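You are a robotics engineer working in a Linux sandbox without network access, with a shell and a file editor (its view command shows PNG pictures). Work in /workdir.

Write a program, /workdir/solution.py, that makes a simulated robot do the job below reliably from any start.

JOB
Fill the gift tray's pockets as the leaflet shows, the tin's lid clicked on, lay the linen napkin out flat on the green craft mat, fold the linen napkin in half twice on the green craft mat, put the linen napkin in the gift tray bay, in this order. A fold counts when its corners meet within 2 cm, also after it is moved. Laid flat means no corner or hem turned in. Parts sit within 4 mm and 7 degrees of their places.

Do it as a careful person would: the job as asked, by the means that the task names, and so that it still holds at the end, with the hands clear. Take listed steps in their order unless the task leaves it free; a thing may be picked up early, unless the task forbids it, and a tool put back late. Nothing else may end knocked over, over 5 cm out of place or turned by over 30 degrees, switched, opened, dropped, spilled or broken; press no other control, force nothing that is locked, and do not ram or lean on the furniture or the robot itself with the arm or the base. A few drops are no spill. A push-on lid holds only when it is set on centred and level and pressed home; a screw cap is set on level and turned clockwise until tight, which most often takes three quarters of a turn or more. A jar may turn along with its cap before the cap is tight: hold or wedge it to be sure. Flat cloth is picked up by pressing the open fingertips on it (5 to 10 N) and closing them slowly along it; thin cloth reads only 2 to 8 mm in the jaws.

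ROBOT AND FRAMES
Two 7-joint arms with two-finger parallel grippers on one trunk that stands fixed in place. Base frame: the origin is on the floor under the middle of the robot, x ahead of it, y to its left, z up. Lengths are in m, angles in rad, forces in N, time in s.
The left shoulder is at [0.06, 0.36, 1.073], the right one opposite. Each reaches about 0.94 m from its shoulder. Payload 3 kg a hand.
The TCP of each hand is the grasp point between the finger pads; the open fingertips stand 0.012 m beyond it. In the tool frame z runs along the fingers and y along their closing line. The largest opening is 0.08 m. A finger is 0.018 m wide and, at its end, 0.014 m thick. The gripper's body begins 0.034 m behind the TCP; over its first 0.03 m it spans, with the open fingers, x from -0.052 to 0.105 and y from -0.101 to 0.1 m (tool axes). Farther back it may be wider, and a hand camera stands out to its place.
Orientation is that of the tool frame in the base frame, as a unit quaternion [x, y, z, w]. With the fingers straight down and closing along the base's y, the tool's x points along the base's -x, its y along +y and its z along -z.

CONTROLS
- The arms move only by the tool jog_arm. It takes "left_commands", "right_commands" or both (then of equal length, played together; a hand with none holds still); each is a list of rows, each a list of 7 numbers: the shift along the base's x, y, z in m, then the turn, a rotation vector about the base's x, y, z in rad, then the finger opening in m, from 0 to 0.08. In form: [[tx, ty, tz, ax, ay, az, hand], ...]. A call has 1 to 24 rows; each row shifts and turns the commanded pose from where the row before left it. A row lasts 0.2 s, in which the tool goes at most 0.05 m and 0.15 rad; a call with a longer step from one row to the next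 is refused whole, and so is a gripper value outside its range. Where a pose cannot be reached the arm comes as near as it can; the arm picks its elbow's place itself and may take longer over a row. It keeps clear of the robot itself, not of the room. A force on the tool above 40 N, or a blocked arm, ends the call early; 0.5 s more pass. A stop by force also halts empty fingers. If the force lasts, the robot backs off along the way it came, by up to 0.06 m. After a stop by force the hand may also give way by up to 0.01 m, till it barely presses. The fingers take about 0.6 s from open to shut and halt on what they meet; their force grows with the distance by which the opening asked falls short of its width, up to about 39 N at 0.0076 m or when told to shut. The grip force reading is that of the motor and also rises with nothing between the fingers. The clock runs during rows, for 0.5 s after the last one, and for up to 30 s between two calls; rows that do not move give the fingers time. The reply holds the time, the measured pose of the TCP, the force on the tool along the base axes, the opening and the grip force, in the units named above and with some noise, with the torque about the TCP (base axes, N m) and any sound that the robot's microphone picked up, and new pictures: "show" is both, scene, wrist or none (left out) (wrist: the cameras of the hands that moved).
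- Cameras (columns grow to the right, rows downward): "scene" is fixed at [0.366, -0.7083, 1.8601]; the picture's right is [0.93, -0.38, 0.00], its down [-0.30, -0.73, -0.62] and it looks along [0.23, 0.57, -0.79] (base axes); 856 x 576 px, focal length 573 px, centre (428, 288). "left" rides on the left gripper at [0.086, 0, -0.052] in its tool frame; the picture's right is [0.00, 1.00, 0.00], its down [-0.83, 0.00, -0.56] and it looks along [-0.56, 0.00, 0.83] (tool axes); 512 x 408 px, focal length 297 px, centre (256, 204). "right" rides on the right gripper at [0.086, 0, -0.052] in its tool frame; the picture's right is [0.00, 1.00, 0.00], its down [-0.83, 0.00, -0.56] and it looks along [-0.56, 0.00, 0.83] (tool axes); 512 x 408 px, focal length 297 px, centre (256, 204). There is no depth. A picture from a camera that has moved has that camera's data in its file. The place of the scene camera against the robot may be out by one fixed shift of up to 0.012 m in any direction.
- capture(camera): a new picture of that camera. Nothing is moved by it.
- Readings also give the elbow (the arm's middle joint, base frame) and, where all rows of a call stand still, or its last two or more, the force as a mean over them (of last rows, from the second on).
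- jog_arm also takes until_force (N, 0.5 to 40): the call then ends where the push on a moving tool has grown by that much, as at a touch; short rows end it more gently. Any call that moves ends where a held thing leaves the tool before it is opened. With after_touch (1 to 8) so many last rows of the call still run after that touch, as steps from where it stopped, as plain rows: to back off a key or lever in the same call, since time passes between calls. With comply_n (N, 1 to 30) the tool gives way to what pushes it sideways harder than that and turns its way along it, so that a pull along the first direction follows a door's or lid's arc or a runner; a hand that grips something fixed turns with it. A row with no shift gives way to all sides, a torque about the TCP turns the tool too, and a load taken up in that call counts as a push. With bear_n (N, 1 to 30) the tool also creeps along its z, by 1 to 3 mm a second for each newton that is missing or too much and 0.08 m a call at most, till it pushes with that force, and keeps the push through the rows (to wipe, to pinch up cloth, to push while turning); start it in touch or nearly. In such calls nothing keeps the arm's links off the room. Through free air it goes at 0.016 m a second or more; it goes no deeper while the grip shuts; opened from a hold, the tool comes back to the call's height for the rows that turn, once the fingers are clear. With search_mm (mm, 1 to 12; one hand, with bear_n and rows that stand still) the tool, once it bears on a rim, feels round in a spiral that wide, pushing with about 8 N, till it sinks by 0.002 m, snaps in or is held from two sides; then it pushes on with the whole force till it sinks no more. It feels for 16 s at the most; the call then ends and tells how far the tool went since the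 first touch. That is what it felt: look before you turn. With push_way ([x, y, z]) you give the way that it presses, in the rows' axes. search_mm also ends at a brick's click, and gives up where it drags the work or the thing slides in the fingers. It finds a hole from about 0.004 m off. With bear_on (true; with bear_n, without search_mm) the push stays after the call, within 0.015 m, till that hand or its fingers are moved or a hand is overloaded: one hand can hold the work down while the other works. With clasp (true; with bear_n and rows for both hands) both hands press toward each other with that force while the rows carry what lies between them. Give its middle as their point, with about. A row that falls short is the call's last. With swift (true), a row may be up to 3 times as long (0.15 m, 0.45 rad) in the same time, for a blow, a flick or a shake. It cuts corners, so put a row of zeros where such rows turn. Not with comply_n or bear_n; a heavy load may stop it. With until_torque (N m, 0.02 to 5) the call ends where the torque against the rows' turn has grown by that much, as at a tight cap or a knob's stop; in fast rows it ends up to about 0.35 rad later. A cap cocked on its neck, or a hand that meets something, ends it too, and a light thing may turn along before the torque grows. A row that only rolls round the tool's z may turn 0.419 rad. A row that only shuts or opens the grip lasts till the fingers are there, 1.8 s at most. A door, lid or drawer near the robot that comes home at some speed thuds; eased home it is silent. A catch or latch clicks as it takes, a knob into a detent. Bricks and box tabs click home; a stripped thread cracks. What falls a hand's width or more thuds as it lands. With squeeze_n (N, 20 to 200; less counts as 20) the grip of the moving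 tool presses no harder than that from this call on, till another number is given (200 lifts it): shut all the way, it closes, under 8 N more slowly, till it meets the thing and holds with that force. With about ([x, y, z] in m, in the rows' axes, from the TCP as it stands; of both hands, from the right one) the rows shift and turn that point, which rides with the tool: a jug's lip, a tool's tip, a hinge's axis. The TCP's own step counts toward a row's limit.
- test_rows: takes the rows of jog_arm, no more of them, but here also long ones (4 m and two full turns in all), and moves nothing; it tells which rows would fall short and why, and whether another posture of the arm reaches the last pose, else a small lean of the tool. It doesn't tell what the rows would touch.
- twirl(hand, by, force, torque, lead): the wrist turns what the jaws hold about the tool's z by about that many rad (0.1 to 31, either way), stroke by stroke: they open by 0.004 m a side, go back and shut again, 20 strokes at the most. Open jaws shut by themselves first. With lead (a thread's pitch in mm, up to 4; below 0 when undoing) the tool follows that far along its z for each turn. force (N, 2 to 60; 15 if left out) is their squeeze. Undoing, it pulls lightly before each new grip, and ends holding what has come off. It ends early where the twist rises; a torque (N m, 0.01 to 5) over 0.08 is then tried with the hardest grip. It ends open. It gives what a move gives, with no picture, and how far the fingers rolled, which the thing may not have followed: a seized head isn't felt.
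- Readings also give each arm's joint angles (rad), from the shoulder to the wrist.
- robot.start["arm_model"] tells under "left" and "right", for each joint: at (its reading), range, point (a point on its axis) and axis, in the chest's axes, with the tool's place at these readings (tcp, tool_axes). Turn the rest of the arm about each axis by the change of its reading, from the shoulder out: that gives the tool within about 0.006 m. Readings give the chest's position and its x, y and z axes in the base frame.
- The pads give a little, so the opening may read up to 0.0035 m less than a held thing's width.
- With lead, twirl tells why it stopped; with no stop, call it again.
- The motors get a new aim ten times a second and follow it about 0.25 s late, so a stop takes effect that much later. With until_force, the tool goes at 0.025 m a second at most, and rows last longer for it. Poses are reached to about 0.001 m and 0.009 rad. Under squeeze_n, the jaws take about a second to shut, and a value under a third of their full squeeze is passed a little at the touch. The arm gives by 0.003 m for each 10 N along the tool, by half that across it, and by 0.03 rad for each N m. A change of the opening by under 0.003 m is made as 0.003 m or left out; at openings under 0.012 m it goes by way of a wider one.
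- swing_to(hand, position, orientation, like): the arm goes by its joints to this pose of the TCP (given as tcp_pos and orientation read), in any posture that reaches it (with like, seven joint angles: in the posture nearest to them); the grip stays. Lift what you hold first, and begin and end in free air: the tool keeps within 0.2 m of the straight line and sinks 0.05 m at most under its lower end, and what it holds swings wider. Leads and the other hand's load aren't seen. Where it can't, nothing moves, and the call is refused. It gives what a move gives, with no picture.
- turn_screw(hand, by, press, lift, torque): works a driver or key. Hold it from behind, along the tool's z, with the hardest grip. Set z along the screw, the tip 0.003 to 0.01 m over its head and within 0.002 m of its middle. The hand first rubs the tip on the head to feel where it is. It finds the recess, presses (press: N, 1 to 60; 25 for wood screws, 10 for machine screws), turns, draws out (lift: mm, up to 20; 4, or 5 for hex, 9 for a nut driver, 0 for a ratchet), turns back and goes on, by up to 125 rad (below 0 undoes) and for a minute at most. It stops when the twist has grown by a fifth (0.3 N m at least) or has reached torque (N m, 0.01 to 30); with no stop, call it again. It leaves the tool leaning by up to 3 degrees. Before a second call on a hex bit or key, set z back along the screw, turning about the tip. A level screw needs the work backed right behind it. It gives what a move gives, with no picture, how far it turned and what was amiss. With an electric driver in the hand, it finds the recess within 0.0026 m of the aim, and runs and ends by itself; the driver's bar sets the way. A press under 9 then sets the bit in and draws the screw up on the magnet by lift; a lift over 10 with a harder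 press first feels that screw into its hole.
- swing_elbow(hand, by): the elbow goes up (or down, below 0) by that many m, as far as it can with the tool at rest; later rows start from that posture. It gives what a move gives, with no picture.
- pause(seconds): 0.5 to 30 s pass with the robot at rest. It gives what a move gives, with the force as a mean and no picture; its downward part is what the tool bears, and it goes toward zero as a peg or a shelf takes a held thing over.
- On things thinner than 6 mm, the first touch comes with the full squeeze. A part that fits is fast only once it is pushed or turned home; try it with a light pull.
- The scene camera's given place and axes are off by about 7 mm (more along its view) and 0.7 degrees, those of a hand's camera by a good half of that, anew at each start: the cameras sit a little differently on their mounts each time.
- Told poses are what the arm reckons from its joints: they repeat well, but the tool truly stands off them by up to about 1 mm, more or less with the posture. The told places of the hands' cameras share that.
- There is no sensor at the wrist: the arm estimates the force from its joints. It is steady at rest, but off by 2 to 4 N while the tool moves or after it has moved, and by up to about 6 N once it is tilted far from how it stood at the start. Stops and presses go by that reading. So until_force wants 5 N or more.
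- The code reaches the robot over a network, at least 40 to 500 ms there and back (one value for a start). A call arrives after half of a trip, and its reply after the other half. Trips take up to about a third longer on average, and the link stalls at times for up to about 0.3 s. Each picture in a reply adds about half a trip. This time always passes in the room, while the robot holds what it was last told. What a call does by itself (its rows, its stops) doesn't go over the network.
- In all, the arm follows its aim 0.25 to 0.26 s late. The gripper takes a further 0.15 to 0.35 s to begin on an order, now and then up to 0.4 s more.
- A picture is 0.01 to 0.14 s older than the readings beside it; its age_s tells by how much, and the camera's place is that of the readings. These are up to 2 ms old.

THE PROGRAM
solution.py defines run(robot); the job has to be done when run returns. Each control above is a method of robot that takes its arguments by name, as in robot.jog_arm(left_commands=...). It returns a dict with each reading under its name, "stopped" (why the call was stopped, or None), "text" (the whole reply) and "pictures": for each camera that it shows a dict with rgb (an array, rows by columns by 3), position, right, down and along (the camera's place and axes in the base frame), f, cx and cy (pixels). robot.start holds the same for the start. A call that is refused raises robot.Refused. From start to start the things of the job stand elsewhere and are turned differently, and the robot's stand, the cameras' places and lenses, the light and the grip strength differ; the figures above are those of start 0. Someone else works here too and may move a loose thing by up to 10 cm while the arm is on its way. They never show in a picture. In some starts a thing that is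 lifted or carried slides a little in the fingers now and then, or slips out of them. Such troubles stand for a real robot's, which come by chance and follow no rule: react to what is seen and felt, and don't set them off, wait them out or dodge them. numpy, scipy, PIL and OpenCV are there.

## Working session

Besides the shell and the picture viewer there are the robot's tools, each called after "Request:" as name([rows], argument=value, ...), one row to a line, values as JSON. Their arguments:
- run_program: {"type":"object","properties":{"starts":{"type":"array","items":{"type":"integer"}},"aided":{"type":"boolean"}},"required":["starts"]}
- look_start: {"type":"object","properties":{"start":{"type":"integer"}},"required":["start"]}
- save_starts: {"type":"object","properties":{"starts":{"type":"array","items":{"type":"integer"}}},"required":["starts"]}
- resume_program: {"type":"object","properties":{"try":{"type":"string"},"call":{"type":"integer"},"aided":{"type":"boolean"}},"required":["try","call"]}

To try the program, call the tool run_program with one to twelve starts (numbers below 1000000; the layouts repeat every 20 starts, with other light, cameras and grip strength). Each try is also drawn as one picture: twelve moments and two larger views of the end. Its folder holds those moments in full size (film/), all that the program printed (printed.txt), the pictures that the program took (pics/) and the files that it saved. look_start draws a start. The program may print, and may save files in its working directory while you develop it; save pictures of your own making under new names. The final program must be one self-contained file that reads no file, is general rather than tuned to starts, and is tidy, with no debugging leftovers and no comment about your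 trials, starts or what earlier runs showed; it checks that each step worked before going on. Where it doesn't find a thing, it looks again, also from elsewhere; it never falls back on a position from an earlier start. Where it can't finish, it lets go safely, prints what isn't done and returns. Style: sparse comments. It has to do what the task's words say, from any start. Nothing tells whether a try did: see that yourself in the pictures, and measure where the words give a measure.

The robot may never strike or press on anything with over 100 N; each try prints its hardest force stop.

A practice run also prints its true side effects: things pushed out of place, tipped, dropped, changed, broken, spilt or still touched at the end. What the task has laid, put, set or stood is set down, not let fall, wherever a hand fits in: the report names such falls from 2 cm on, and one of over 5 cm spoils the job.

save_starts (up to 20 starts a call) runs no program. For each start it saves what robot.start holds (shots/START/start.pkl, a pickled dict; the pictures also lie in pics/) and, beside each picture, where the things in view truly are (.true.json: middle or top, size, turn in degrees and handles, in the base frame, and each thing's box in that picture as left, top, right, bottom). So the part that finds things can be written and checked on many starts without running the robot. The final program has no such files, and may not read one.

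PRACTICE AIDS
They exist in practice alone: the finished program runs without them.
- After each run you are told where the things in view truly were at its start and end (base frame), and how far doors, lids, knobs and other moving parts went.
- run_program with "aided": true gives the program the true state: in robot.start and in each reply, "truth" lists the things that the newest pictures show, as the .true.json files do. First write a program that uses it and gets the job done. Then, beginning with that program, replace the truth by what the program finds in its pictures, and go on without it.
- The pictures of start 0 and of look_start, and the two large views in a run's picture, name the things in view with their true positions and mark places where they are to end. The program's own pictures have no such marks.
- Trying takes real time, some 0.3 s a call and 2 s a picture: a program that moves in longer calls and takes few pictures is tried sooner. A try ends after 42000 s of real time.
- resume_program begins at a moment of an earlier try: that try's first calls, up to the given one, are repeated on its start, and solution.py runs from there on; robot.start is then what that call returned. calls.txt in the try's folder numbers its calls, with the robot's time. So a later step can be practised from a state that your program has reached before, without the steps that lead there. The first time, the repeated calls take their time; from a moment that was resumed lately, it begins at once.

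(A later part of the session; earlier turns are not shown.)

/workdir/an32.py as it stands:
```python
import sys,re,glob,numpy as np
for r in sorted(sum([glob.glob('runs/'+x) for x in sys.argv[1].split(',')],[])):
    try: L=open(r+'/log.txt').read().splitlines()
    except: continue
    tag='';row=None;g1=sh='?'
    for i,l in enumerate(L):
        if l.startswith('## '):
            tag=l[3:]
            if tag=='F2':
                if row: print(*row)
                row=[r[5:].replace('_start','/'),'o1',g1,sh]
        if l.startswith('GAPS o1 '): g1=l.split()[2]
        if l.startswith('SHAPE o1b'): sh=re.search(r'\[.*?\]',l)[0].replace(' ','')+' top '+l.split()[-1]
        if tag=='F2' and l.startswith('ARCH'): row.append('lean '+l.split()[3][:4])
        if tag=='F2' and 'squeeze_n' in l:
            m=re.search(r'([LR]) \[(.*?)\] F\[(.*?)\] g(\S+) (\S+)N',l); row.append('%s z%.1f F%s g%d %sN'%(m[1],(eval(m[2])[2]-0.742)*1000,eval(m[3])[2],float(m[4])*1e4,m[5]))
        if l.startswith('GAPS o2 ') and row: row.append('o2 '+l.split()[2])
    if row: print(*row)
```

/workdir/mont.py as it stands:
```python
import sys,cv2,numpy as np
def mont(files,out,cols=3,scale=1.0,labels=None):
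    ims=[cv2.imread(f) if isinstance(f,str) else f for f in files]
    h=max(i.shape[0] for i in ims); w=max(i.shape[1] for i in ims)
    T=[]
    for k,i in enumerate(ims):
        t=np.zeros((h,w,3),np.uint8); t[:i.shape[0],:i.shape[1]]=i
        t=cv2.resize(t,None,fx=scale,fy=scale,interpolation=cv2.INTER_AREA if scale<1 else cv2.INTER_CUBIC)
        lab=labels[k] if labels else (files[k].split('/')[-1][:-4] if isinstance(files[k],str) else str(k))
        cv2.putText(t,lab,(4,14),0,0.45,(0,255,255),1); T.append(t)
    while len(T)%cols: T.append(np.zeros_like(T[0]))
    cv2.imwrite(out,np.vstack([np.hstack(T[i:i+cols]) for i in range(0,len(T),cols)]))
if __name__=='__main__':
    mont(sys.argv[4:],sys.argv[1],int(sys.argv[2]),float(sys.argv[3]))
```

Request:
run_program(starts=[103,113,100,110,108,105,101,109,114,104,111,106], aided=true)

```text
start 103: the program ran to its end; ended at 743 s after 379 calls; force stops 0; side effects: gift napkin is still touched; picture: runs/055_start103/film.png
truly, at the start (base frame, m): votive cup middle [0.761, -0.034, 0.757], turned -99.0 degrees; candle tin middle [0.593, -0.198, 0.76], turned -96.0 degrees; sealed scent vial middle [0.505, -0.171, 0.771], turned -41.0 degrees; matchbox middle [0.493, -0.279, 0.758], turned -96.0 degrees; votive candle middle [0.679, -0.232, 0.765], turned -35.0 degrees; tin lid middle [0.436, -0.179, 0.746], turned 97.0 degrees; linen napkin middle [0.776, 0.135, 0.762], its own corners [[0.732, 0.038, 0.745], [0.84, 0.094, 0.741], [0.839, 0.115, 0.75], [0.679, 0.2, 0.756]], 22% lying open; green craft mat top [0.685, 0.55, 0.742], turned -90.0 degrees; gift tray bay top [0.565, 0.107, 0.745], turned -90.0 degrees; wooden gift tray middle [0.565, 0.07, 0.754], turned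 -90.0 degrees
truly, at the end (base frame, m): votive cup middle [0.761, -0.034, 0.757], turned -99.0 degrees; candle tin middle [0.593, -0.198, 0.76], turned -96.0 degrees; sealed scent vial middle [0.505, -0.171, 0.771], turned -41.0 degrees; matchbox middle [0.493, -0.279, 0.758], turned -96.0 degrees; votive candle middle [0.679, -0.232, 0.765], turned -35.0 degrees; tin lid middle [0.436, -0.179, 0.746], turned 97.0 degrees; linen napkin middle [0.473, 0.153, 1.193], its own corners [[0.476, 0.144, 1.143], [0.48, 0.187, 1.424], [0.466, 0.173, 1.112], [0.456, 0.104, 0.974]], 16% lying open; green craft mat top [0.685, 0.55, 0.742], turned -90.0 degrees; wooden gift tray middle [0.565, 0.07, 0.754], turned -90.0 degrees; gift set leaflet middle [0.926, -0.11, 0.883], turned -90.0 degrees
v0 | .b0b0b0.b18=95 =100 =100 =100 =99 =99 o1:5+ w36/50 o2:51+ DONE@3492 | .WALL

start 113: the program ran to its end; ended at 731 s after 374 calls; force stops 2, the hardest at 40 N; side effects: none; picture: runs/055_start113/film.png
truly, at the start (base frame, m): votive cup middle [0.565, -0.218, 0.757], turned -53.0 degrees; candle tin middle [0.458, -0.227, 0.76], turned 63.0 degrees; sealed scent vial middle [0.587, -0.102, 0.771], turned 136.0 degrees; matchbox middle [0.332, -0.257, 0.758], turned 76.0 degrees; votive candle middle [0.576, 0.0, 0.765], turned -36.0 degrees; tin lid middle [0.366, -0.16, 0.746], turned -17.0 degrees; linen napkin middle [0.626, 0.136, 0.762], its own corners [[0.582, 0.038, 0.745], [0.69, 0.094, 0.741], [0.689, 0.115, 0.75], [0.529, 0.201, 0.756]], 22% lying open; green craft mat top [0.535, 0.55, 0.742], turned -90.0 degrees; gift tray bay top [0.415, 0.107, 0.745], turned -90.0 degrees; gift set leaflet middle [0.776, -0.11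, 0.883], turned -90.0 degrees; wooden gift tray middle [0.415, 0.07, 0.754], turned -90.0 degrees; blue flower glass middle [0.605, -0.425, 0.77], turned -90.0 degrees; blue flower glass middle [0.515, -0.425, 0.77], turned -90.0 degrees
truly, at the end (base frame, m): votive cup middle [0.565, -0.218, 0.757], turned -53.0 degrees; candle tin middle [0.458, -0.227, 0.76], turned 63.0 degrees; sealed scent vial middle [0.587, -0.102, 0.771], turned 136.0 degrees; matchbox middle [0.332, -0.257, 0.758], turned 76.0 degrees; votive candle middle [0.576, 0.0, 0.765], turned -36.0 degrees; tin lid middle [0.366, -0.16, 0.746], turned -17.0 degrees; linen napkin middle [0.499, 0.461, 0.743], its own corners [[0.332, 0.624, 0.744], [0.664, 0.627, 0.745], [0.664, 0.289, 0.743], [0.33, 0.304, 0.748]], 98% lying open; green craft mat top [0.535, 0.55, 0.742], turned -90.0 degrees; gift tray bay top [0.415, 0.107, 0.745], turned -90.0 degrees; blue flower glass middle [0.515, -0.425, 0.77], turned -90.0 degrees; blue flower glass middle [0.605, -0.425, 0.77], turned -90.0 degrees; blue flower glass middle [0.485, -0.51, 0.77], turned -90.0 degrees; wooden gift tray middle [0.415, 0.07, 0.754], turned -90.0 degrees; blue flower glass middle [0.575, -0.505, 0.77], turned -90.0 degrees; gift set leaflet middle [0.776, -0.11, 0.883], turned -90.0 degrees; blue flower glass middle [0.665, -0.505, 0.77], turned -90.0 degrees
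v1 | .b18=98 =100 =100 o1:5+ w42/35 o2:30+ DONE@1992 | .b21b0b18=99 =100 !I stopped in row 11 (left hand): the force; | .b18=91 =99 !I stopped in row 12 (left hand): the force; END I wall

start 100: the program ran to its end; ended at 839 s after 383 calls; force stops 0; side effects: none; picture: runs/055_start100/film.png
truly, at the start (base frame, m): votive cup middle [0.508, -0.338, 0.757], turned 92.0 degrees; candle tin middle [0.596, -0.443, 0.76], turned -38.0 degrees; sealed scent vial middle [0.672, -0.404, 0.771], turned 170.0 degrees; matchbox middle [0.62, -0.319, 0.758], turned -134.0 degrees; votive candle middle [0.746, -0.225, 0.765], turned -175.0 degrees; tin lid middle [0.479, -0.434, 0.746], turned 150.0 degrees; linen napkin middle [0.776, -0.015, 0.762], its own corners [[0.731, -0.112, 0.745], [0.84, -0.056, 0.741], [0.839, -0.035, 0.75], [0.679, 0.05, 0.756]], 22% lying open; green craft mat top [0.685, 0.4, 0.742], turned -90.0 degrees; gift tray bay top [0.565, -0.043, 0.745], turned -90.0 degrees; wooden gift tray middle [0.565, -0.08, 0.754], turned -90.0 degrees; blue flower glass middle [0.665, -0.575, 0.77], turned -90.0 degrees; gift set leaflet middle [0.926, -0.26, 0.883], turned -90.0 degrees; blue flower glass middle [0.755, -0.575, 0.77], turned -90.0 degrees; blue flower glass middle [0.635, -0.66, 0.77], turned -90.0 degrees
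truly, at the end (base frame, m): votive cup middle [0.508, -0.338, 0.757], turned 92.0 degrees; candle tin middle [0.596, -0.443, 0.76], turned -38.0 degrees; sealed scent vial middle [0.672, -0.404, 0.771], turned 170.0 degrees; matchbox middle [0.62, -0.319, 0.758], turned -134.0 degrees; votive candle middle [0.746, -0.225, 0.765], turned -175.0 degrees; tin lid middle [0.479, -0.434, 0.746], turned 150.0 degrees; linen napkin middle [0.562, 0.214, 0.76], its own corners [[0.582, 0.245, 0.742], [0.607, 0.211, 0.743], [0.582, 0.197, 0.742], [0.589, 0.208, 0.743]], 22% lying open; green craft mat top [0.685, 0.4, 0.742], turned -90.0 degrees; gift tray bay top [0.565, -0.043, 0.745], turned -90.0 degrees; blue flower glass middle [0.665, -0.575, 0.77], turned -90.0 degrees; wooden gift tray middle [0.565, -0.08, 0.754], turned -90.0 degrees; blue flower glass middle [0.635, -0.66, 0.77], turned -90.0 degrees
v1 | .b19=98 =100 =100 o1:6+ w26/39 !F2 s only one layer; | .b19=96 =99 =100 | .comb b19=98 =98 =100 o1:4+ w23/37 !F2 s only one layer; END F2 wall

start 110: the program ran to its end; ended at 890 s after 519 calls; force stops 1, the hardest at 40 N; side effects: none; picture: runs/055_start110/film.png
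truly, at the start (base frame, m): votive cup middle [0.674, -0.354, 0.757], turned -152.0 degrees; candle tin middle [0.466, -0.235, 0.76], turned 153.0 degrees; sealed scent vial middle [0.683, -0.142, 0.771], turned 180.0 degrees; matchbox middle [0.672, -0.209, 0.758], turned 166.0 degrees; votive candle middle [0.471, -0.322, 0.765], turned 105.0 degrees; tin lid middle [0.365, -0.192, 0.746], turned -157.0 degrees; linen napkin middle [0.676, 0.086, 0.762], its own corners [[0.632, -0.012, 0.745], [0.74, 0.044, 0.741], [0.739, 0.065, 0.75], [0.579, 0.151, 0.756]], 22% lying open; green craft mat top [0.585, 0.5, 0.742], turned -90.0 degrees; gift tray bay top [0.465, 0.057, 0.745], turned -90.0 degrees; gift set leaflet middle [0.823, -0.152, 0.883], turned -89.0 degrees; wooden gift tray middle [0.465, 0.02, 0.754], turned -90.0 degrees; blue flower glass middle [0.655, -0.475, 0.77], turned -90.0 degrees; blue flower glass middle [0.565, -0.475, 0.77], turned -90.0 degrees
truly, at the end (base frame, m): votive cup middle [0.674, -0.354, 0.757], turned -152.0 degrees; candle tin middle [0.466, -0.235, 0.76], turned 153.0 degrees; sealed scent vial middle [0.683, -0.142, 0.771], turned 180.0 degrees; matchbox middle [0.672, -0.209, 0.758], turned 166.0 degrees; votive candle middle [0.471, -0.322, 0.765], turned 105.0 degrees; tin lid middle [0.365, -0.192, 0.746], turned -157.0 degrees; linen napkin middle [0.524, 0.344, 0.747], its own corners [[0.61, 0.424, 0.744], [0.608, 0.422, 0.743], [0.591, 0.417, 0.743], [0.602, 0.424, 0.753]], 25% lying open; green craft mat top [0.585, 0.5, 0.742], turned -90.0 degrees; gift tray bay top [0.465, 0.057, 0.745], turned -90.0 degrees; blue flower glass middle [0.565, -0.475, 0.77], turned -90.0 degrees; blue flower glass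 middle [0.535, -0.56, 0.77], turned -90.0 degrees; wooden gift tray middle [0.465, 0.02, 0.754], turned -90.0 degrees; blue flower glass middle [0.655, -0.475, 0.77], turned -90.0 degrees; blue flower glass middle [0.625, -0.555, 0.77], turned -90.0 degrees
v1 | .b17=98 =98 !I stopped in row 12 (left hand): the force; | ..b17=98 =98 =98 =98 o1:8+ w101/36 o2:93- | .b17=100 =99 o1:8+ w31/36 o2:20+ DONE@5381 END o2 wall

start 108: the program ran to its end; ended at 691 s after 397 calls; force stops 0; side effects: gift napkin is still touched; picture: runs/055_start108/film.png
truly, at the start (base frame, m): votive cup middle [0.778, -0.318, 0.757], turned 174.0 degrees; candle tin middle [0.584, -0.365, 0.76], turned -40.0 degrees; sealed scent vial middle [0.519, -0.469, 0.771], turned 91.0 degrees; matchbox middle [0.461, -0.464, 0.758], turned -105.0 degrees; votive candle middle [0.711, -0.451, 0.765], turned -81.0 degrees; tin lid middle [0.48, -0.34, 0.746], turned 174.0 degrees; linen napkin middle [0.776, -0.065, 0.762], its own corners [[0.731, -0.162, 0.745], [0.84, -0.106, 0.741], [0.839, -0.085, 0.75], [0.679, 0.0, 0.756]], 22% lying open; green craft mat top [0.685, 0.35, 0.742], turned -90.0 degrees; gift tray bay top [0.565, -0.093, 0.745], turned -90.0 degrees; wooden gift tray middle [0.565, -0.13, 0.754], turned -90.0 degrees
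truly, at the end (base frame, m): votive cup middle [0.778, -0.318, 0.757], turned 174.0 degrees; candle tin middle [0.584, -0.365, 0.76], turned -40.0 degrees; sealed scent vial middle [0.519, -0.469, 0.771], turned 91.0 degrees; matchbox middle [0.461, -0.464, 0.758], turned -105.0 degrees; votive candle middle [0.711, -0.451, 0.765], turned -81.0 degrees; tin lid middle [0.48, -0.34, 0.746], turned 174.0 degrees; linen napkin middle [0.478, 0.126, 1.194], its own corners [[0.5, 0.133, 1.14], [0.484, 0.086, 0.979], [0.44, 0.171, 1.103], [0.471, 0.159, 1.422]], 14% lying open; green craft mat top [0.685, 0.35, 0.742], turned -90.0 degrees; wooden gift tray middle [0.565, -0.131, 0.754], turned -90.0 degrees
v2 | .b19b16=97 =99 =99 o1:8+ w32/36 o2:13+ DONE@1995 | .b19b18=97 =100 =100 o1:9+ w0/22 !F2 d holds no cloth; | .WALL

start 105: the program ran to its end; ended at 625 s after 400 calls; force stops 3, the hardest at 45 N; side effects: gift napkin is still touched; picture: runs/055_start105/film.png
truly, at the start (base frame, m): votive cup middle [0.483, -0.305, 0.757], turned 3.0 degrees; candle tin middle [0.415, -0.437, 0.76], turned 149.0 degrees; sealed scent vial middle [0.609, -0.315, 0.771], turned -116.0 degrees; matchbox middle [0.604, -0.382, 0.758], turned -148.0 degrees; votive candle middle [0.589, -0.201, 0.765], turned 43.0 degrees; tin lid middle [0.332, -0.335, 0.746], turned -162.0 degrees; linen napkin middle [0.626, -0.015, 0.762], its own corners [[0.581, -0.112, 0.745], [0.69, -0.056, 0.741], [0.689, -0.035, 0.75], [0.529, 0.05, 0.756]], 22% lying open; green craft mat top [0.535, 0.4, 0.742], turned -90.0 degrees; gift tray bay top [0.415, -0.043, 0.745], turned -90.0 degrees; gift set leaflet middle [0.776, -0.26, 0.883], turned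 -90.0 degrees; wooden gift tray middle [0.415, -0.08, 0.754], turned -90.0 degrees; blue flower glass middle [0.515, -0.575, 0.77], turned -90.0 degrees; blue flower glass middle [0.605, -0.575, 0.77], turned -90.0 degrees
truly, at the end (base frame, m): votive cup middle [0.483, -0.305, 0.757], turned 3.0 degrees; candle tin middle [0.415, -0.437, 0.76], turned 149.0 degrees; sealed scent vial middle [0.609, -0.315, 0.771], turned -116.0 degrees; matchbox middle [0.604, -0.382, 0.758], turned -148.0 degrees; votive candle middle [0.589, -0.201, 0.765], turned 43.0 degrees; tin lid middle [0.332, -0.335, 0.746], turned -162.0 degrees; linen napkin middle [0.484, 0.143, 1.341], its own corners [[0.539, 0.106, 1.135], [0.419, 0.08, 1.26], [0.441, 0.161, 1.455], [0.457, 0.165, 1.256]], 12% lying open; green craft mat top [0.535, 0.4, 0.742], turned -90.0 degrees; gift tray bay top [0.415, -0.043, 0.745], turned -90.0 degrees; blue flower glass middle [0.515, -0.575, 0.77], turned -90.0 degrees; blue flower glass middle [0.605, -0.575, 0.77], turned -90.0 degrees; blue flower glass middle [0.485, -0.66, 0.77], turned -90.0 degrees; wooden gift tray middle [0.415, -0.08, 0.754], turned -90.0 degrees; blue flower glass middle [0.575, -0.655, 0.77], turned -90.0 degrees; gift set leaflet middle [0.776, -0.26, 0.883], turned -90.0 degrees; blue flower glass middle [0.665, -0.655, 0.77], turned -90.0 degrees
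v1 | ...b17=94 =99 !I stopped in row 10 (left hand): the force; | .b17=97 =100 !I stopped in row 11 (left hand): the force; | WALL

start 101: the program ran to its end; ended at 658 s after 396 calls; force stops 1, the hardest at 40 N; side effects: none; picture: runs/055_start101/film.png
truly, at the start (base frame, m): votive cup middle [0.532, -0.449, 0.757], turned 90.0 degrees; candle tin middle [0.453, -0.51, 0.76], turned 160.0 degrees; sealed scent vial middle [0.615, -0.415, 0.771], turned -29.0 degrees; matchbox middle [0.431, -0.372, 0.758], turned -137.0 degrees; votive candle middle [0.598, -0.321, 0.765], turned -151.0 degrees; tin lid middle [0.345, -0.414, 0.746], turned -131.0 degrees; linen napkin middle [0.626, -0.115, 0.762], its own corners [[0.581, -0.212, 0.745], [0.69, -0.156, 0.741], [0.689, -0.135, 0.75], [0.529, -0.05, 0.756]], 22% lying open; green craft mat top [0.535, 0.3, 0.742], turned -90.0 degrees; gift tray bay top [0.415, -0.143, 0.745], turned -90.0 degrees; wooden gift tray middle [0.415, -0.18, 0.754], turned -90.0 degrees; gift set leaflet middle [0.777, -0.363, 0.883], turned -90.0 degrees; blue flower glass middle [0.515, -0.675, 0.77], turned -90.0 degrees; blue flower glass middle [0.605, -0.675, 0.77], turned -90.0 degrees
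truly, at the end (base frame, m): votive cup middle [0.532, -0.449, 0.757], turned 90.0 degrees; candle tin middle [0.453, -0.51, 0.76], turned 160.0 degrees; sealed scent vial middle [0.615, -0.415, 0.771], turned -29.0 degrees; matchbox middle [0.431, -0.372, 0.758], turned -137.0 degrees; votive candle middle [0.598, -0.321, 0.765], turned -151.0 degrees; tin lid middle [0.345, -0.414, 0.746], turned -131.0 degrees; linen napkin middle [0.514, 0.189, 0.743], its own corners [[0.685, 0.356, 0.743], [0.677, 0.019, 0.746], [0.341, 0.032, 0.743], [0.35, 0.355, 0.745]], 99% lying open; green craft mat top [0.535, 0.3, 0.742], turned -90.0 degrees; gift tray bay top [0.415, -0.143, 0.745], turned -90.0 degrees; blue flower glass middle [0.515, -0.675, 0.77], turned -90.0 degrees; blue flower glass middle [0.605, -0.675, 0.77], turned -90.0 degrees; blue flower glass middle [0.485, -0.76, 0.77], turned -90.0 degrees; wooden gift tray middle [0.415, -0.18, 0.754], turned -90.0 degrees; blue flower glass middle [0.575, -0.755, 0.77], turned -90.0 degrees; gift set leaflet middle [0.777, -0.363, 0.883], turned -90.0 degrees; blue flower glass middle [0.665, -0.755, 0.77], turned -90.0 degrees
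v2 | ..b19=46 =46 | ..b19=37 | .b16=97 =98 !I stopped in row 11 (left hand): the force; END I wall

start 109: the program ran to its end; ended at 0 s after 0 calls; force stops 0; side effects: none; picture: runs/055_start109/film.png
truly, at the start (base frame, m): votive cup middle [0.63, -0.472, 0.757], turned 68.0 degrees; candle tin middle [0.646, -0.353, 0.76], turned 168.0 degrees; sealed scent vial middle [0.698, -0.198, 0.771], turned -1.0 degrees; matchbox middle [0.352, -0.392, 0.758], turned 131.0 degrees; votive candle middle [0.627, -0.232, 0.765], turned -11.0 degrees; tin lid middle [0.473, -0.409, 0.746], turned 142.0 degrees; linen napkin middle [0.676, -0.065, 0.762], its own corners [[0.631, -0.162, 0.745], [0.74, -0.106, 0.741], [0.739, -0.085, 0.75], [0.579, 0.0, 0.756]], 22% lying open; green craft mat top [0.585, 0.35, 0.742], turned -90.0 degrees; gift tray bay top [0.465, -0.093, 0.745], turned -90.0 degrees; wooden gift tray middle [0.465, -0.13, 0.754], turned -90.0 degrees; gift set leaflet middle [0.826, -0.31, 0.883], turned -90.0 degrees
truly, at the end (base frame, m): votive cup middle [0.63, -0.472, 0.757], turned 68.0 degrees; candle tin middle [0.646, -0.353, 0.76], turned 168.0 degrees; sealed scent vial middle [0.698, -0.198, 0.771], turned -1.0 degrees; matchbox middle [0.352, -0.392, 0.758], turned 131.0 degrees; votive candle middle [0.627, -0.232, 0.765], turned -11.0 degrees; tin lid middle [0.473, -0.409, 0.746], turned 142.0 degrees; linen napkin middle [0.676, -0.065, 0.762], its own corners [[0.631, -0.162, 0.745], [0.74, -0.106, 0.741], [0.739, -0.085, 0.75], [0.579, 0.0, 0.756]], 22% lying open; green craft mat top [0.585, 0.35, 0.742], turned -90.0 degrees; gift tray bay top [0.465, -0.093, 0.745], turned -90.0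 degrees; wooden gift tray middle [0.465, -0.13, 0.754], turned -90.0 degrees; gift set leaflet middle [0.826, -0.31, 0.883], turned -90.0 degrees
Traceback (most recent call last):
  File "solution.py", line 1883, in run
    try: f(robot)
         ~^^^^^^^
  File "solution.py", line 1911, in run
    k = which(robot); j = ORDER.index(k) % 3
                          ~~~~~~~~~~~^^^
ValueError: 17 is not in list

start 114: the program ran to its end; ended at 0 s after 0 calls; force stops 0; side effects: none; picture: runs/055_start114/film.png
truly, at the start (base frame, m): votive cup middle [0.675, -0.334, 0.757], turned 25.0 degrees; candle tin middle [0.345, -0.412, 0.76], turned 135.0 degrees; sealed scent vial middle [0.638, -0.412, 0.771], turned 144.0 degrees; matchbox middle [0.48, -0.369, 0.758], turned -15.0 degrees; votive candle middle [0.617, -0.218, 0.765], turned 87.0 degrees; tin lid middle [0.561, -0.339, 0.746], turned 86.0 degrees; linen napkin middle [0.676, -0.014, 0.762], its own corners [[0.632, -0.112, 0.745], [0.74, -0.056, 0.741], [0.739, -0.035, 0.75], [0.579, 0.051, 0.756]], 22% lying open; green craft mat top [0.585, 0.4, 0.742], turned -90.0 degrees; gift tray bay top [0.465, -0.043, 0.745], turned -90.0 degrees; gift set leaflet middle [0.826, -0.26, 0.883], turned -90.0 degrees; wooden gift tray middle [0.465, -0.08, 0.754], turned -90.0 degrees; blue flower glass middle [0.565, -0.575, 0.77], turned -90.0 degrees; blue flower glass middle [0.655, -0.575, 0.77], turned -90.0 degrees; blue flower glass middle [0.625, -0.655, 0.77], turned -90.0 degrees; blue flower glass middle [0.535, -0.66, 0.77], turned -90.0 degrees; blue flower glass middle [0.715, -0.655, 0.77], turned -90.0 degrees
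truly, at the end (base frame, m): votive cup middle [0.675, -0.334, 0.757], turned 25.0 degrees; candle tin middle [0.345, -0.412, 0.76], turned 135.0 degrees; sealed scent vial middle [0.638, -0.412, 0.771], turned 144.0 degrees; matchbox middle [0.48, -0.369, 0.758], turned -15.0 degrees; votive candle middle [0.617, -0.218, 0.765], turned 87.0 degrees; tin lid middle [0.561, -0.339, 0.746], turned 86.0 degrees; linen napkin middle [0.676, -0.014, 0.762], its own corners [[0.632, -0.112, 0.745], [0.74, -0.056, 0.741], [0.739, -0.035, 0.75], [0.579, 0.051, 0.756]], 22% lying open; green craft mat top [0.585, 0.4, 0.742], turned -90.0 degrees; gift tray bay top [0.465, -0.043, 0.745], turned -90.0 degrees; gift set leaflet middle [0.826, -0.26, 0.883], turned -90.0 degrees; wooden gift tray middle [0.465, -0.08, 0.754], turned -90.0 degrees; blue flower glass middle [0.565, -0.575, 0.77], turned -90.0 degrees; blue flower glass middle [0.655, -0.575, 0.77], turned -90.0 degrees; blue flower glass middle [0.625, -0.655, 0.77], turned -90.0 degrees; blue flower glass middle [0.535, -0.66, 0.77], turned -90.0 degrees; blue flower glass middle [0.715, -0.655, 0.77], turned -90.0 degrees
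Traceback (most recent call last):
  File "solution.py", line 1883, in run
    try: f(robot)
         ~^^^^^^^
  File "solution.py", line 1911, in run
    k = which(robot); j = ORDER.index(k) % 3
                          ~~~~~~~~~~~^^^
ValueError: 12 is not in list

start 104: the program ran to its end; ended at 559 s after 369 calls; force stops 0; side effects: gift napkin is still touched; picture: runs/055_start104/film.png
truly, at the start (base frame, m): votive cup middle [0.721, -0.265, 0.757], turned 170.0 degrees; candle tin middle [0.444, -0.401, 0.76], turned 67.0 degrees; sealed scent vial middle [0.439, -0.499, 0.771], turned -89.0 degrees; matchbox middle [0.662, -0.492, 0.758], turned 98.0 degrees; votive candle middle [0.526, -0.434, 0.765], turned 120.0 degrees; tin lid middle [0.507, -0.518, 0.746], turned -20.0 degrees; linen napkin middle [0.726, -0.114, 0.762], its own corners [[0.682, -0.212, 0.745], [0.79, -0.156, 0.741], [0.789, -0.135, 0.75], [0.629, -0.049, 0.756]], 22% lying open; green craft mat top [0.635, 0.3, 0.742], turned -90.0 degrees; gift tray bay top [0.515, -0.143, 0.745], turned -90.0 degrees; wooden gift tray middle [0.515, -0.18, 0.754], turned -90.0 degrees
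truly, at the end (base frame, m): votive cup middle [0.721, -0.265, 0.757], turned 170.0 degrees; candle tin middle [0.444, -0.401, 0.76], turned 67.0 degrees; sealed scent vial middle [0.439, -0.499, 0.771], turned -89.0 degrees; matchbox middle [0.662, -0.492, 0.758], turned 98.0 degrees; votive candle middle [0.526, -0.434, 0.765], turned 120.0 degrees; tin lid middle [0.507, -0.518, 0.746], turned -20.0 degrees; linen napkin middle [0.495, 0.096, 1.194], its own corners [[0.441, 0.104, 1.145], [0.549, 0.061, 0.978], [0.499, 0.121, 1.094], [0.482, 0.133, 1.424]], 16% lying open; green craft mat top [0.635, 0.3, 0.742], turned -90.0 degrees; gift tray bay top [0.515, -0.143, 0.745], turned -90.0 degrees
v0 | ...b23b20=37 =37 | .b27b23.b23b23WALL

start 111: the program ran to its end; ended at 0 s after 0 calls; force stops 0; side effects: none; picture: runs/055_start111/film.png
truly, at the start (base frame, m): votive cup middle [0.45, -0.353, 0.757], turned -11.0 degrees; candle tin middle [0.664, -0.33, 0.76], turned -89.0 degrees; sealed scent vial middle [0.585, -0.439, 0.771], turned -143.0 degrees; matchbox middle [0.475, -0.431, 0.758], turned 53.0 degrees; votive candle middle [0.704, -0.15, 0.765], turned -119.0 degrees; tin lid middle [0.574, -0.312, 0.746], turned -103.0 degrees; linen napkin middle [0.726, -0.015, 0.762], its own corners [[0.681, -0.112, 0.745], [0.79, -0.056, 0.741], [0.789, -0.035, 0.75], [0.629, 0.05, 0.756]], 22% lying open; green craft mat top [0.635, 0.4, 0.742], turned -90.0 degrees; gift tray bay top [0.515, -0.043, 0.745], turned -90.0 degrees; wooden gift tray middle [0.515, -0.08, 0.754], turned -90.0 degrees; gift set leaflet middle [0.876, -0.26, 0.883], turned -90.0 degrees; blue flower glass middle [0.615, -0.575, 0.77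], turned -90.0 degrees
truly, at the end (base frame, m): votive cup middle [0.45, -0.353, 0.757], turned -11.0 degrees; candle tin middle [0.664, -0.33, 0.76], turned -89.0 degrees; sealed scent vial middle [0.585, -0.439, 0.771], turned -143.0 degrees; matchbox middle [0.475, -0.431, 0.758], turned 53.0 degrees; votive candle middle [0.704, -0.15, 0.765], turned -119.0 degrees; tin lid middle [0.574, -0.312, 0.746], turned -103.0 degrees; linen napkin middle [0.726, -0.015, 0.762], its own corners [[0.681, -0.112, 0.745], [0.79, -0.056, 0.741], [0.789, -0.035, 0.75], [0.629, 0.05, 0.756]], 22% lying open; green craft mat top [0.635, 0.4, 0.742], turned -90.0 degrees; gift tray bay top [0.515, -0.043, 0.745], turned -90.0 degrees; wooden gift tray middle [0.515, -0.08, 0.754], turned -90.0 degrees; gift set leaflet middle [0.876, -0.26, 0.883], turned -90.0 degrees; blue flower glass middle [0.615, -0.575, 0.77], turned -90.0 degrees
Traceback (most recent call last):
  File "solution.py", line 1883, in run
    try: f(robot)
         ~^^^^^^^
  File "solution.py", line 1911, in run
    k = which(robot); j = ORDER.index(k) % 3
                          ~~~~~~~~~~~^^^
ValueError: 18 is not in list

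start 106: the program ran to its end; ended at 0 s after 0 calls; force stops 0; side effects: none; picture: runs/055_start106/film.png
truly, at the start (base frame, m): votive cup middle [0.606, -0.3, 0.757], turned 101.0 degrees; candle tin middle [0.448, -0.435, 0.76], turned -23.0 degrees; sealed scent vial middle [0.37, -0.523, 0.771], turned -58.0 degrees; matchbox middle [0.588, -0.438, 0.758], turned 22.0 degrees; votive candle middle [0.346, -0.327, 0.765], turned 159.0 degrees; tin lid middle [0.326, -0.438, 0.746], turned -118.0 degrees; linen napkin middle [0.626, -0.065, 0.762], its own corners [[0.581, -0.162, 0.745], [0.69, -0.106, 0.741], [0.689, -0.085, 0.75], [0.529, 0.0, 0.756]], 22% lying open; green craft mat top [0.535, 0.35, 0.742], turned -90.0 degrees; gift tray bay top [0.415, -0.093, 0.745], turned -90.0 degrees; gift set leaflet middle [0.776, -0.31, 0.883], turned -90.0 degrees; blue flower glass middle [0.605, -0.625, 0.77], turned -90.0 degrees; wooden gift tray middle [0.415, -0.13, 0.754], turned -90.0 degrees; blue flower glass middle [0.515, -0.625, 0.77], turned -90.0 degrees
truly, at the end (base frame, m): votive cup middle [0.606, -0.3, 0.757], turned 101.0 degrees; candle tin middle [0.448, -0.435, 0.76], turned -23.0 degrees; sealed scent vial middle [0.37, -0.523, 0.771], turned -58.0 degrees; matchbox middle [0.588, -0.438, 0.758], turned 22.0 degrees; votive candle middle [0.346, -0.327, 0.765], turned 159.0 degrees; tin lid middle [0.326, -0.438, 0.746], turned -118.0 degrees; linen napkin middle [0.626, -0.065, 0.762], its own corners [[0.581, -0.162, 0.745], [0.69, -0.106, 0.741], [0.689, -0.085, 0.75], [0.529, 0.0, 0.756]], 22% lying open; green craft mat top [0.535, 0.35, 0.742], turned -90.0 degrees; gift tray bay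 top [0.415, -0.093, 0.745], turned -90.0 degrees; gift set leaflet middle [0.776, -0.31, 0.883], turned -90.0 degrees; blue flower glass middle [0.605, -0.625, 0.77], turned -90.0 degrees; wooden gift tray middle [0.415, -0.13, 0.754], turned -90.0 degrees; blue flower glass middle [0.515, -0.625, 0.77], turned -90.0 degrees
Traceback (most recent call last):
  File "solution.py", line 1883, in run
    try: f(robot)
         ~^^^^^^^
  File "solution.py", line 1911, in run
    k = which(robot); j = ORDER.index(k) % 3
                          ~~~~~~~~~~~^^^
ValueError: 19 is not in list
```

```bash
cd /workdir; python3 an32.py '055*'; python3 an31.py '055*' | cut -c1-200; for s in 100 101 103 105 108 110 113; do echo "== $s"; awk '/^## I/{print "IRON"} /^SHAPE o /{print} /^TROUBLE/{print}' runs/055_start$s/log.txt | cut -c1-170 | sed 's/SHAPE //; s/, /,/g; s/area [0-9.]* //; s/ at \[[-0-9,]*\]//'; done
```

```text
055/100 o1 6 [169,337,171,334] top 13 lean 22.0 R z16.6 F8.2 g41 3.8N L z43.1 F0.1 g26 27.2N
055/100 o1 4 [168,336,169,336] top 6 lean 22.0 R z16.8 F4.7 g37 7.3N L z42.2 F-0.8 g23 3.5N
055/103 o1 5 [167,337,169,333] top 11 lean 22.0 R z15.0 F4.8 g52 4.3N L z41.4 F-0.3 g36 5.9N o2 51
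055/108 o1 8 [167,337,169,338] top 14 lean 22.0 R z15.7 F5.8 g37 4.4N L z41.8 F1.2 g32 9.2N o2 13
055/108 o1 9 [168,337,172,337] top 11 lean 22.0 R z15.8 F7.1 g22 31.6N L z42.3 F2.0 g0 24.8N
055/110 o1 8 [168,335,169,337] top 10 lean 22.0 R z15.9 F5.5 g36 7.1N L z41.1 F-1.7 g101 32.2N o2 93
055/110 o1 8 [168,335,168,338] top 9 lean 22.0 R z16.1 F8.1 g36 6.7N L z41.9 F-1.3 g31 35.3N o2 20
055/113 o1 5 [168,337,167,333] top 5 lean 22.0 R z16.0 F4.4 g38 9.8N L z42.0 F0.4 g42 7.9N o2 30

055/100 round 1 nl 2 skew -3 pinch [1, 3] near-far L [-6, 2] R [-2, 6] 
055/100 round 3 nl 3 skew 8 pinch [-2, 3] near-far L [-4, -1] R [-2, 4] 
055/103 round 1 nl 2 skew -3 pinch [2, 1] near-far L [-4, 2] R [-1, 2] | o2 51 L1..4 [[-33, 6], [-19, 1], [18, -1], [14, 6]]
055/108 round 1 nl 2 skew -7 pinch [1, 0] near-far L [-6, 5] R [-4, 7] | o2 13 L1..4 [[-10, -1], [-3, 1], [3, -1], [-2, 8]]
055/108 round 2 nl 0 skew -6 pinch [2, 2] near-far L [-6, 7] R [-3, 5] 
055/110 round 2 nl 3 skew 12 pinch [-1, 4] near-far L [-7, -2] R [3, 1] | o2 93 L1..4 [[-51, 55], [-15, -8], [15, 8], [-26, 85]]
055/110 round 3 nl 1 skew -6 pinch [2, 2] near-far L [-2, 6] R [2, 1] | o2 20 L1..4 [[-18, -6], [-1, -1], [1, 1], [-7, 1]]
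055/113 round 1 nl 2 skew 1 pinch [1, 1] near-far L [-5, -2] R [-2, 4] | o2 30 L1..4 [[-26, 12], [-3, -1], [2, 1], [-2, 10]]
== 100
o [325,329,331,330] skew 24 dent 5.9 blunt [0,3,3,1] open 0.98 true [327,336,331,333] 20 z [1,1,1,1] top 6
o [334,331,337,332] skew 1 dent 3.4 blunt [3,2,4,1] open 1.0 true [334,338,336,336] 3 z [1,1,1,1] top 4
IRON
o [333,331,338,333] skew 1 dent 3.8 blunt [3,2,4,1] open 1.0 true [334,338,336,336] 3 z [1,1,1,1] top 4
TROUBLE F2 the left hand holds only one layer
o [320,334,335,326] skew 13 dent 12.8 blunt [2,6,18,1] open 0.96 true [318,333,316,308] 39 z [1,0,1,9] top 15
o [334,332,337,333] skew 10 dent 11.9 blunt [1,6,17,3] open 0.99 true [330,334,314,312] 32 z [1,1,1,6] top 9
o [335,334,338,335] skew -3 dent 13.6 blunt [4,5,20,3] open 1.0 true [331,334,313,314] 22 z [1,1,1,5] top 8
TROUBLE o the napkin does not lie flat
o [328,327,334,333] skew 14 dent 6.1 blunt [4,2,5,8] open 0.98 true [316,336,331,323] -1 z [1,2,1,17] top 17
o [329,324,335,332] skew -4 dent 6.1 blunt [3,2,3,8] open 0.98 true [320,334,334,323] -18 z [1,2,1,17] top 17
IRON
o [332,327,335,334] skew 5 dent 5.2 blunt [2,2,2,5] open 1.0 true [326,336,335,328] -8 z [1,2,1,17] top 17
TROUBLE F2 the left hand holds only one layer
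TROUBLE wall
== 101
o [265,166,414,227] skew -131 dent 53.2 blunt [75,6,2,43] open 0.46 true [322,228,441,0] 119 z [1,9,1,1] top 24
o [307,164,408,225] skew -150 dent 58.4 blunt [90,4,2,52] open 0.46 true [322,228,441,0] 119 z [1,9,1,1] top 24
TROUBLE o the napkin does not lie flat
o [222,275,260,149] skew -56 dent 60.1 blunt [11,23,20,18] open 0.37 true [296,244,0,236] -8 z [32,4,4,15] top 47
TROUBLE o the napkin does not lie flat
o [328,325,329,329] skew 8 dent 7.7 blunt [4,1,1,0] open 0.97 true [323,335,335,331] 6 z [1,4,1,3] top 8
o [330,325,331,330] skew -6 dent 5.9 blunt [4,0,0,2] open 0.98 true [328,333,335,334] -6 z [1,4,1,3] top 7
IRON
TROUBLE I a move ended early: stopped in row 11 (left hand): the force on the tool passed its limit at 40 N (the readings are from after the stop); the commanded pose is 
TROUBLE wall
== 103
o [313,336,333,323] skew 11 dent 12.3 blunt [0,5,2,2] open 0.95 true [327,337,333,318] 14 z [1,1,3,1] top 17
o [328,333,335,330] skew 7 dent 10.0 blunt [0,2,1,3] open 1.0 true [335,337,336,328] 7 z [1,1,3,1] top 16
IRON
o [332,332,334,333] skew 11 dent 3.4 blunt [1,3,1,2] open 1.0 true [335,337,336,337] 11 z [1,1,3,1] top 4
o [332,332,334,332] skew 11 dent 3.3 blunt [1,3,1,2] open 1.0 true [335,337,336,337] 11 z [1,1,3,1] top 4
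o [334,335,334,334] skew 2 dent 2.5 blunt [2,2,1,1] open 0.99 true [336,338,337,337] 3 z [-1,-1,3,0] top 5
o [334,335,334,333] skew 3 dent 2.7 blunt [0,3,1,2] open 0.99 true [336,338,337,337] 3 z [-1,-1,3,0] top 5
== 105
o [310,338,336,311] skew 16 dent 18.7 blunt [2,5,3,1] open 0.94 true [310,337,335,328] 22 z [1,2,2,5] top 19
o [329,335,334,330] skew 4 dent 5.4 blunt [2,3,2,1] open 0.99 true [329,337,337,332] 5 z [1,1,2,5] top 5
IRON
TROUBLE I a move ended early: stopped in row 10 (left hand): the force on the tool passed its limit at 45 N (the readings are from after the stop); the commanded pose is 
o [316,332,335,325] skew 22 dent 7.8 blunt [2,6,1,4] open 0.97 true [320,338,334,329] 21 z [1,0,2,1] top 10
o [329,332,340,329] skew -1 dent 6.1 blunt [3,4,2,3] open 1.0 true [330,338,337,334] 2 z [1,1,2,1] top 4
IRON
TROUBLE I a move ended early: stopped in row 11 (left hand): the force on the tool passed its limit at 40 N (the readings are from after the stop); the commanded pose is 
== 108
o [324,334,333,326] skew 15 dent 4.7 blunt [1,1,3,3] open 0.97 true [321,336,333,329] 15 z [1,3,1,1] top 15
o [334,331,337,334] skew 9 dent 3.5 blunt [1,1,4,3] open 0.99 true [332,337,334,334] 9 z [1,2,1,1] top 6
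IRON
o [334,332,335,335] skew 9 dent 3.2 blunt [0,2,3,3] open 0.99 true [333,337,334,336] 7 z [1,2,1,1] top 5
o [319,336,337,319] skew 15 dent 13.9 blunt [3,6,5,3] open 0.97 true [315,337,332,332] 24 z [1,1,1,6] top 19
o [335,332,338,330] skew 3 dent 5.0 blunt [3,4,5,0] open 1.0 true [332,336,333,334] 8 z [1,1,1,2] top 7
IRON
o [335,333,337,331] skew 3 dent 5.3 blunt [2,4,5,1] open 1.0 true [333,337,333,336] 6 z [1,1,1,1] top 5
TROUBLE F2 the left hand holds no cloth
== 110
o [326,327,329,332] skew 19 dent 8.8 blunt [2,1,2,6] open 0.98 true [326,335,330,333] 7 z [2,7,1,1] top 7
o [327,324,332,330] skew -7 dent 8.6 blunt [1,3,1,2] open 0.98 true [328,336,334,332] -13 z [1,6,1,1] top 11
IRON
TROUBLE I a move ended early: stopped in row 12 (left hand): the force on the tool passed its limit at 40 N (the readings are from after the stop); the commanded pose is 
o [328,326,334,331] skew 19 dent 10.1 blunt [1,2,1,3] open 0.98 true [328,335,337,329] 6 z [1,8,1,1] top 8
o [329,323,331,329] skew -6 dent 9.4 blunt [2,1,1,2] open 0.98 true [332,333,334,327] -15 z [1,9,1,1] top 11
IRON
o [329,327,333,334] skew 6 dent 8.1 blunt [0,1,1,2] open 0.98 true [334,335,337,333] -6 z [1,9,1,1] top 9
o [328,325,333,331] skew -6 dent 7.1 blunt [2,2,0,1] open 0.98 true [332,333,337,331] -12 z [1,9,1,1] top 9
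TROUBLE o2 the napkin's corners do not meet
o [328,332,332,334] skew 9 dent 4.4 blunt [1,2,4,0] open 1.0 true [330,335,329,333] 6 z [1,7,1,1] top 8
IRON
o [331,330,334,333] skew 6 dent 4.3 blunt [1,1,4,0] open 0.99 true [333,334,330,335] 6 z [1,7,1,1] top 7
TROUBLE wall
== 113
o [329,330,332,331] skew 17 dent 6.1 blunt [0,2,3,5] open 0.98 true [324,336,332,334] 9 z [1,1,1,6] top 6
o [336,330,334,334] skew 3 dent 4.4 blunt [1,0,3,4] open 1.0 true [331,336,336,336] -1 z [1,1,1,5] top 5
IRON
o [335,330,334,334] skew 3 dent 4.6 blunt [1,1,3,4] open 1.0 true [331,337,336,337] -1 z [1,1,1,4] top 6
o [328,330,334,330] skew 17 dent 5.0 blunt [3,3,2,5] open 0.99 true [326,336,334,331] 10 z [4,1,3,1] top 9
o [334,331,337,334] skew 3 dent 4.9 blunt [1,2,3,4] open 1.0 true [332,336,337,335] 0 z [4,1,3,1] top 5
IRON
TROUBLE I a move ended early: stopped in row 11 (left hand): the force on the tool passed its limit at 40 N (the readings are from after the stop); the commanded pose is 
o [294,334,342,300] skew 3 dent 27.6 blunt [1,8,4,1] open 0.91 true [291,335,338,325] 16 z [7,1,3,11] top 31
o [327,331,338,326] skew 1 dent 7.6 blunt [1,3,3,1] open 0.99 true [326,336,337,332] 2 z [6,1,3,2] top 10
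IRON
TROUBLE I a move ended early: stopped in row 12 (left hand): the force on the tool passed its limit at 40 N (the readings are from after the stop); the commanded pose is 
TROUBLE wall
```

```bash
cd /workdir; for s in 105 113 110 101; do grep -B3 "stopped in row" runs/055_start$s/log.txt | grep " jog " | cut -c1-150 | head -4; done; python3 tools.py '055_start103,055_start113,055_start100,055_start110,055_start108' F2 8 0.47
```

```text
254 t386.5 w2944 jog  L [0.3608, 0.4246, 0.794] F[1.3, 1.5, 0.4] g0.0 25.2N q[-0.44, 0.1, 0.2, 2.93, -0.08, 0.2, 0.18]
255 t387.4 w2947 jog  L [0.361, 0.4246, 0.7722] F[0.2, 1.5, 2.0] g0.0 25.6N q[-0.39, 0.2, 0.12, 2.91, -0.19, 0.13, 0.25]
256 t389.9 w2962 jog  L [0.3394, 0.4465, 0.7587] F[0.4, 1.9, 2.3] g0.0 25.1N q[-0.55, 0.24, 0.17, 2.89, -0.23, 0.19, 0.18] stops so far: 1, the hardes
384 t595.2 w4221 jog  L [0.362, 0.4206, 0.794] F[-0.4, 1.9, 1.7] g0.0 28.4N q[-0.05, 0.1, -0.12, 2.93, 0.1, 0.2, 0.05] stops so far: 1, the hardest at
285 t547.1 w3558 jog  L [0.3627, 0.3024, 0.7942] F[2.5, -0.1, 1.2] g0.0 27.1N q[0.08, 0.1, 0.09, 2.93, -0.11, 0.21, -0.04]
286 t548.2 w3561 jog  L [0.3641, 0.3024, 0.7719] F[2.5, 0.0, 3.3] g0.0 27.2N q[0.11, 0.2, 0.04, 2.9, -0.18, 0.13, 0.01]
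287 t551.1 w3577 jog  L [0.3411, 0.2793, 0.7579] F[0.9, -0.3, 2.8] g0.0 27.4N q[0.17, 0.24, 0.07, 2.89, -0.16, 0.18, 0.09] stops so far: 1, the hardes
368 t715.2 w4448 jog  L [0.3597, 0.3266, 0.7946] F[3.3, 0.1, -0.1] g0.0 26.7N q[-0.46, 0.1, 0.5, 2.92, -0.3, 0.26, 0.1] stops so far: 1, the hardest a
124 t215.0 w1455 jog  L [0.3579, 0.2525, 0.7927] F[0.0, 0.0, 1.3] g0.0 26.8N q[0.12, 0.12, 0.17, 2.93, -0.21, 0.12, 0.03]
125 t216.0 w1458 jog  L [0.3584, 0.253, 0.7711] F[-0.5, -1.4, -0.2] g0.0 27.3N q[0.22, 0.22, 0.04, 2.9, -0.33, 0.05, 0.11]
126 t218.8 w1472 jog  L [0.3316, 0.2292, 0.7575] F[1.5, -2.1, 1.5] g0.0 27.3N q[0.29, 0.26, 0.08, 2.89, -0.28, 0.13, 0.19] stops so far: 1, the hardes
390 t645.3 w4570 jog  L [0.3775, 0.3269, 0.7924] F[-0.4, 0.4, -2.7] g0.0 33.4N q[0.08, 0.12, 0.02, 2.94, 0.01, 0.09, 0.08]
391 t646.3 w4572 jog  L [0.3775, 0.327, 0.7703] F[-0.6, -2.4, -0.4] g0.0 33.6N q[0.08, 0.23, 0.02, 2.92, 0.01, 0.01, 0.09]
392 t648.9 w4584 jog  L [0.3526, 0.3505, 0.7567] F[-2.7, 0.5, 16.6] g0.0 33.5N q[0.02, 0.25, 0.01, 2.89, -0.01, 0.19, 0.03] stops so far: 1, the harde
```

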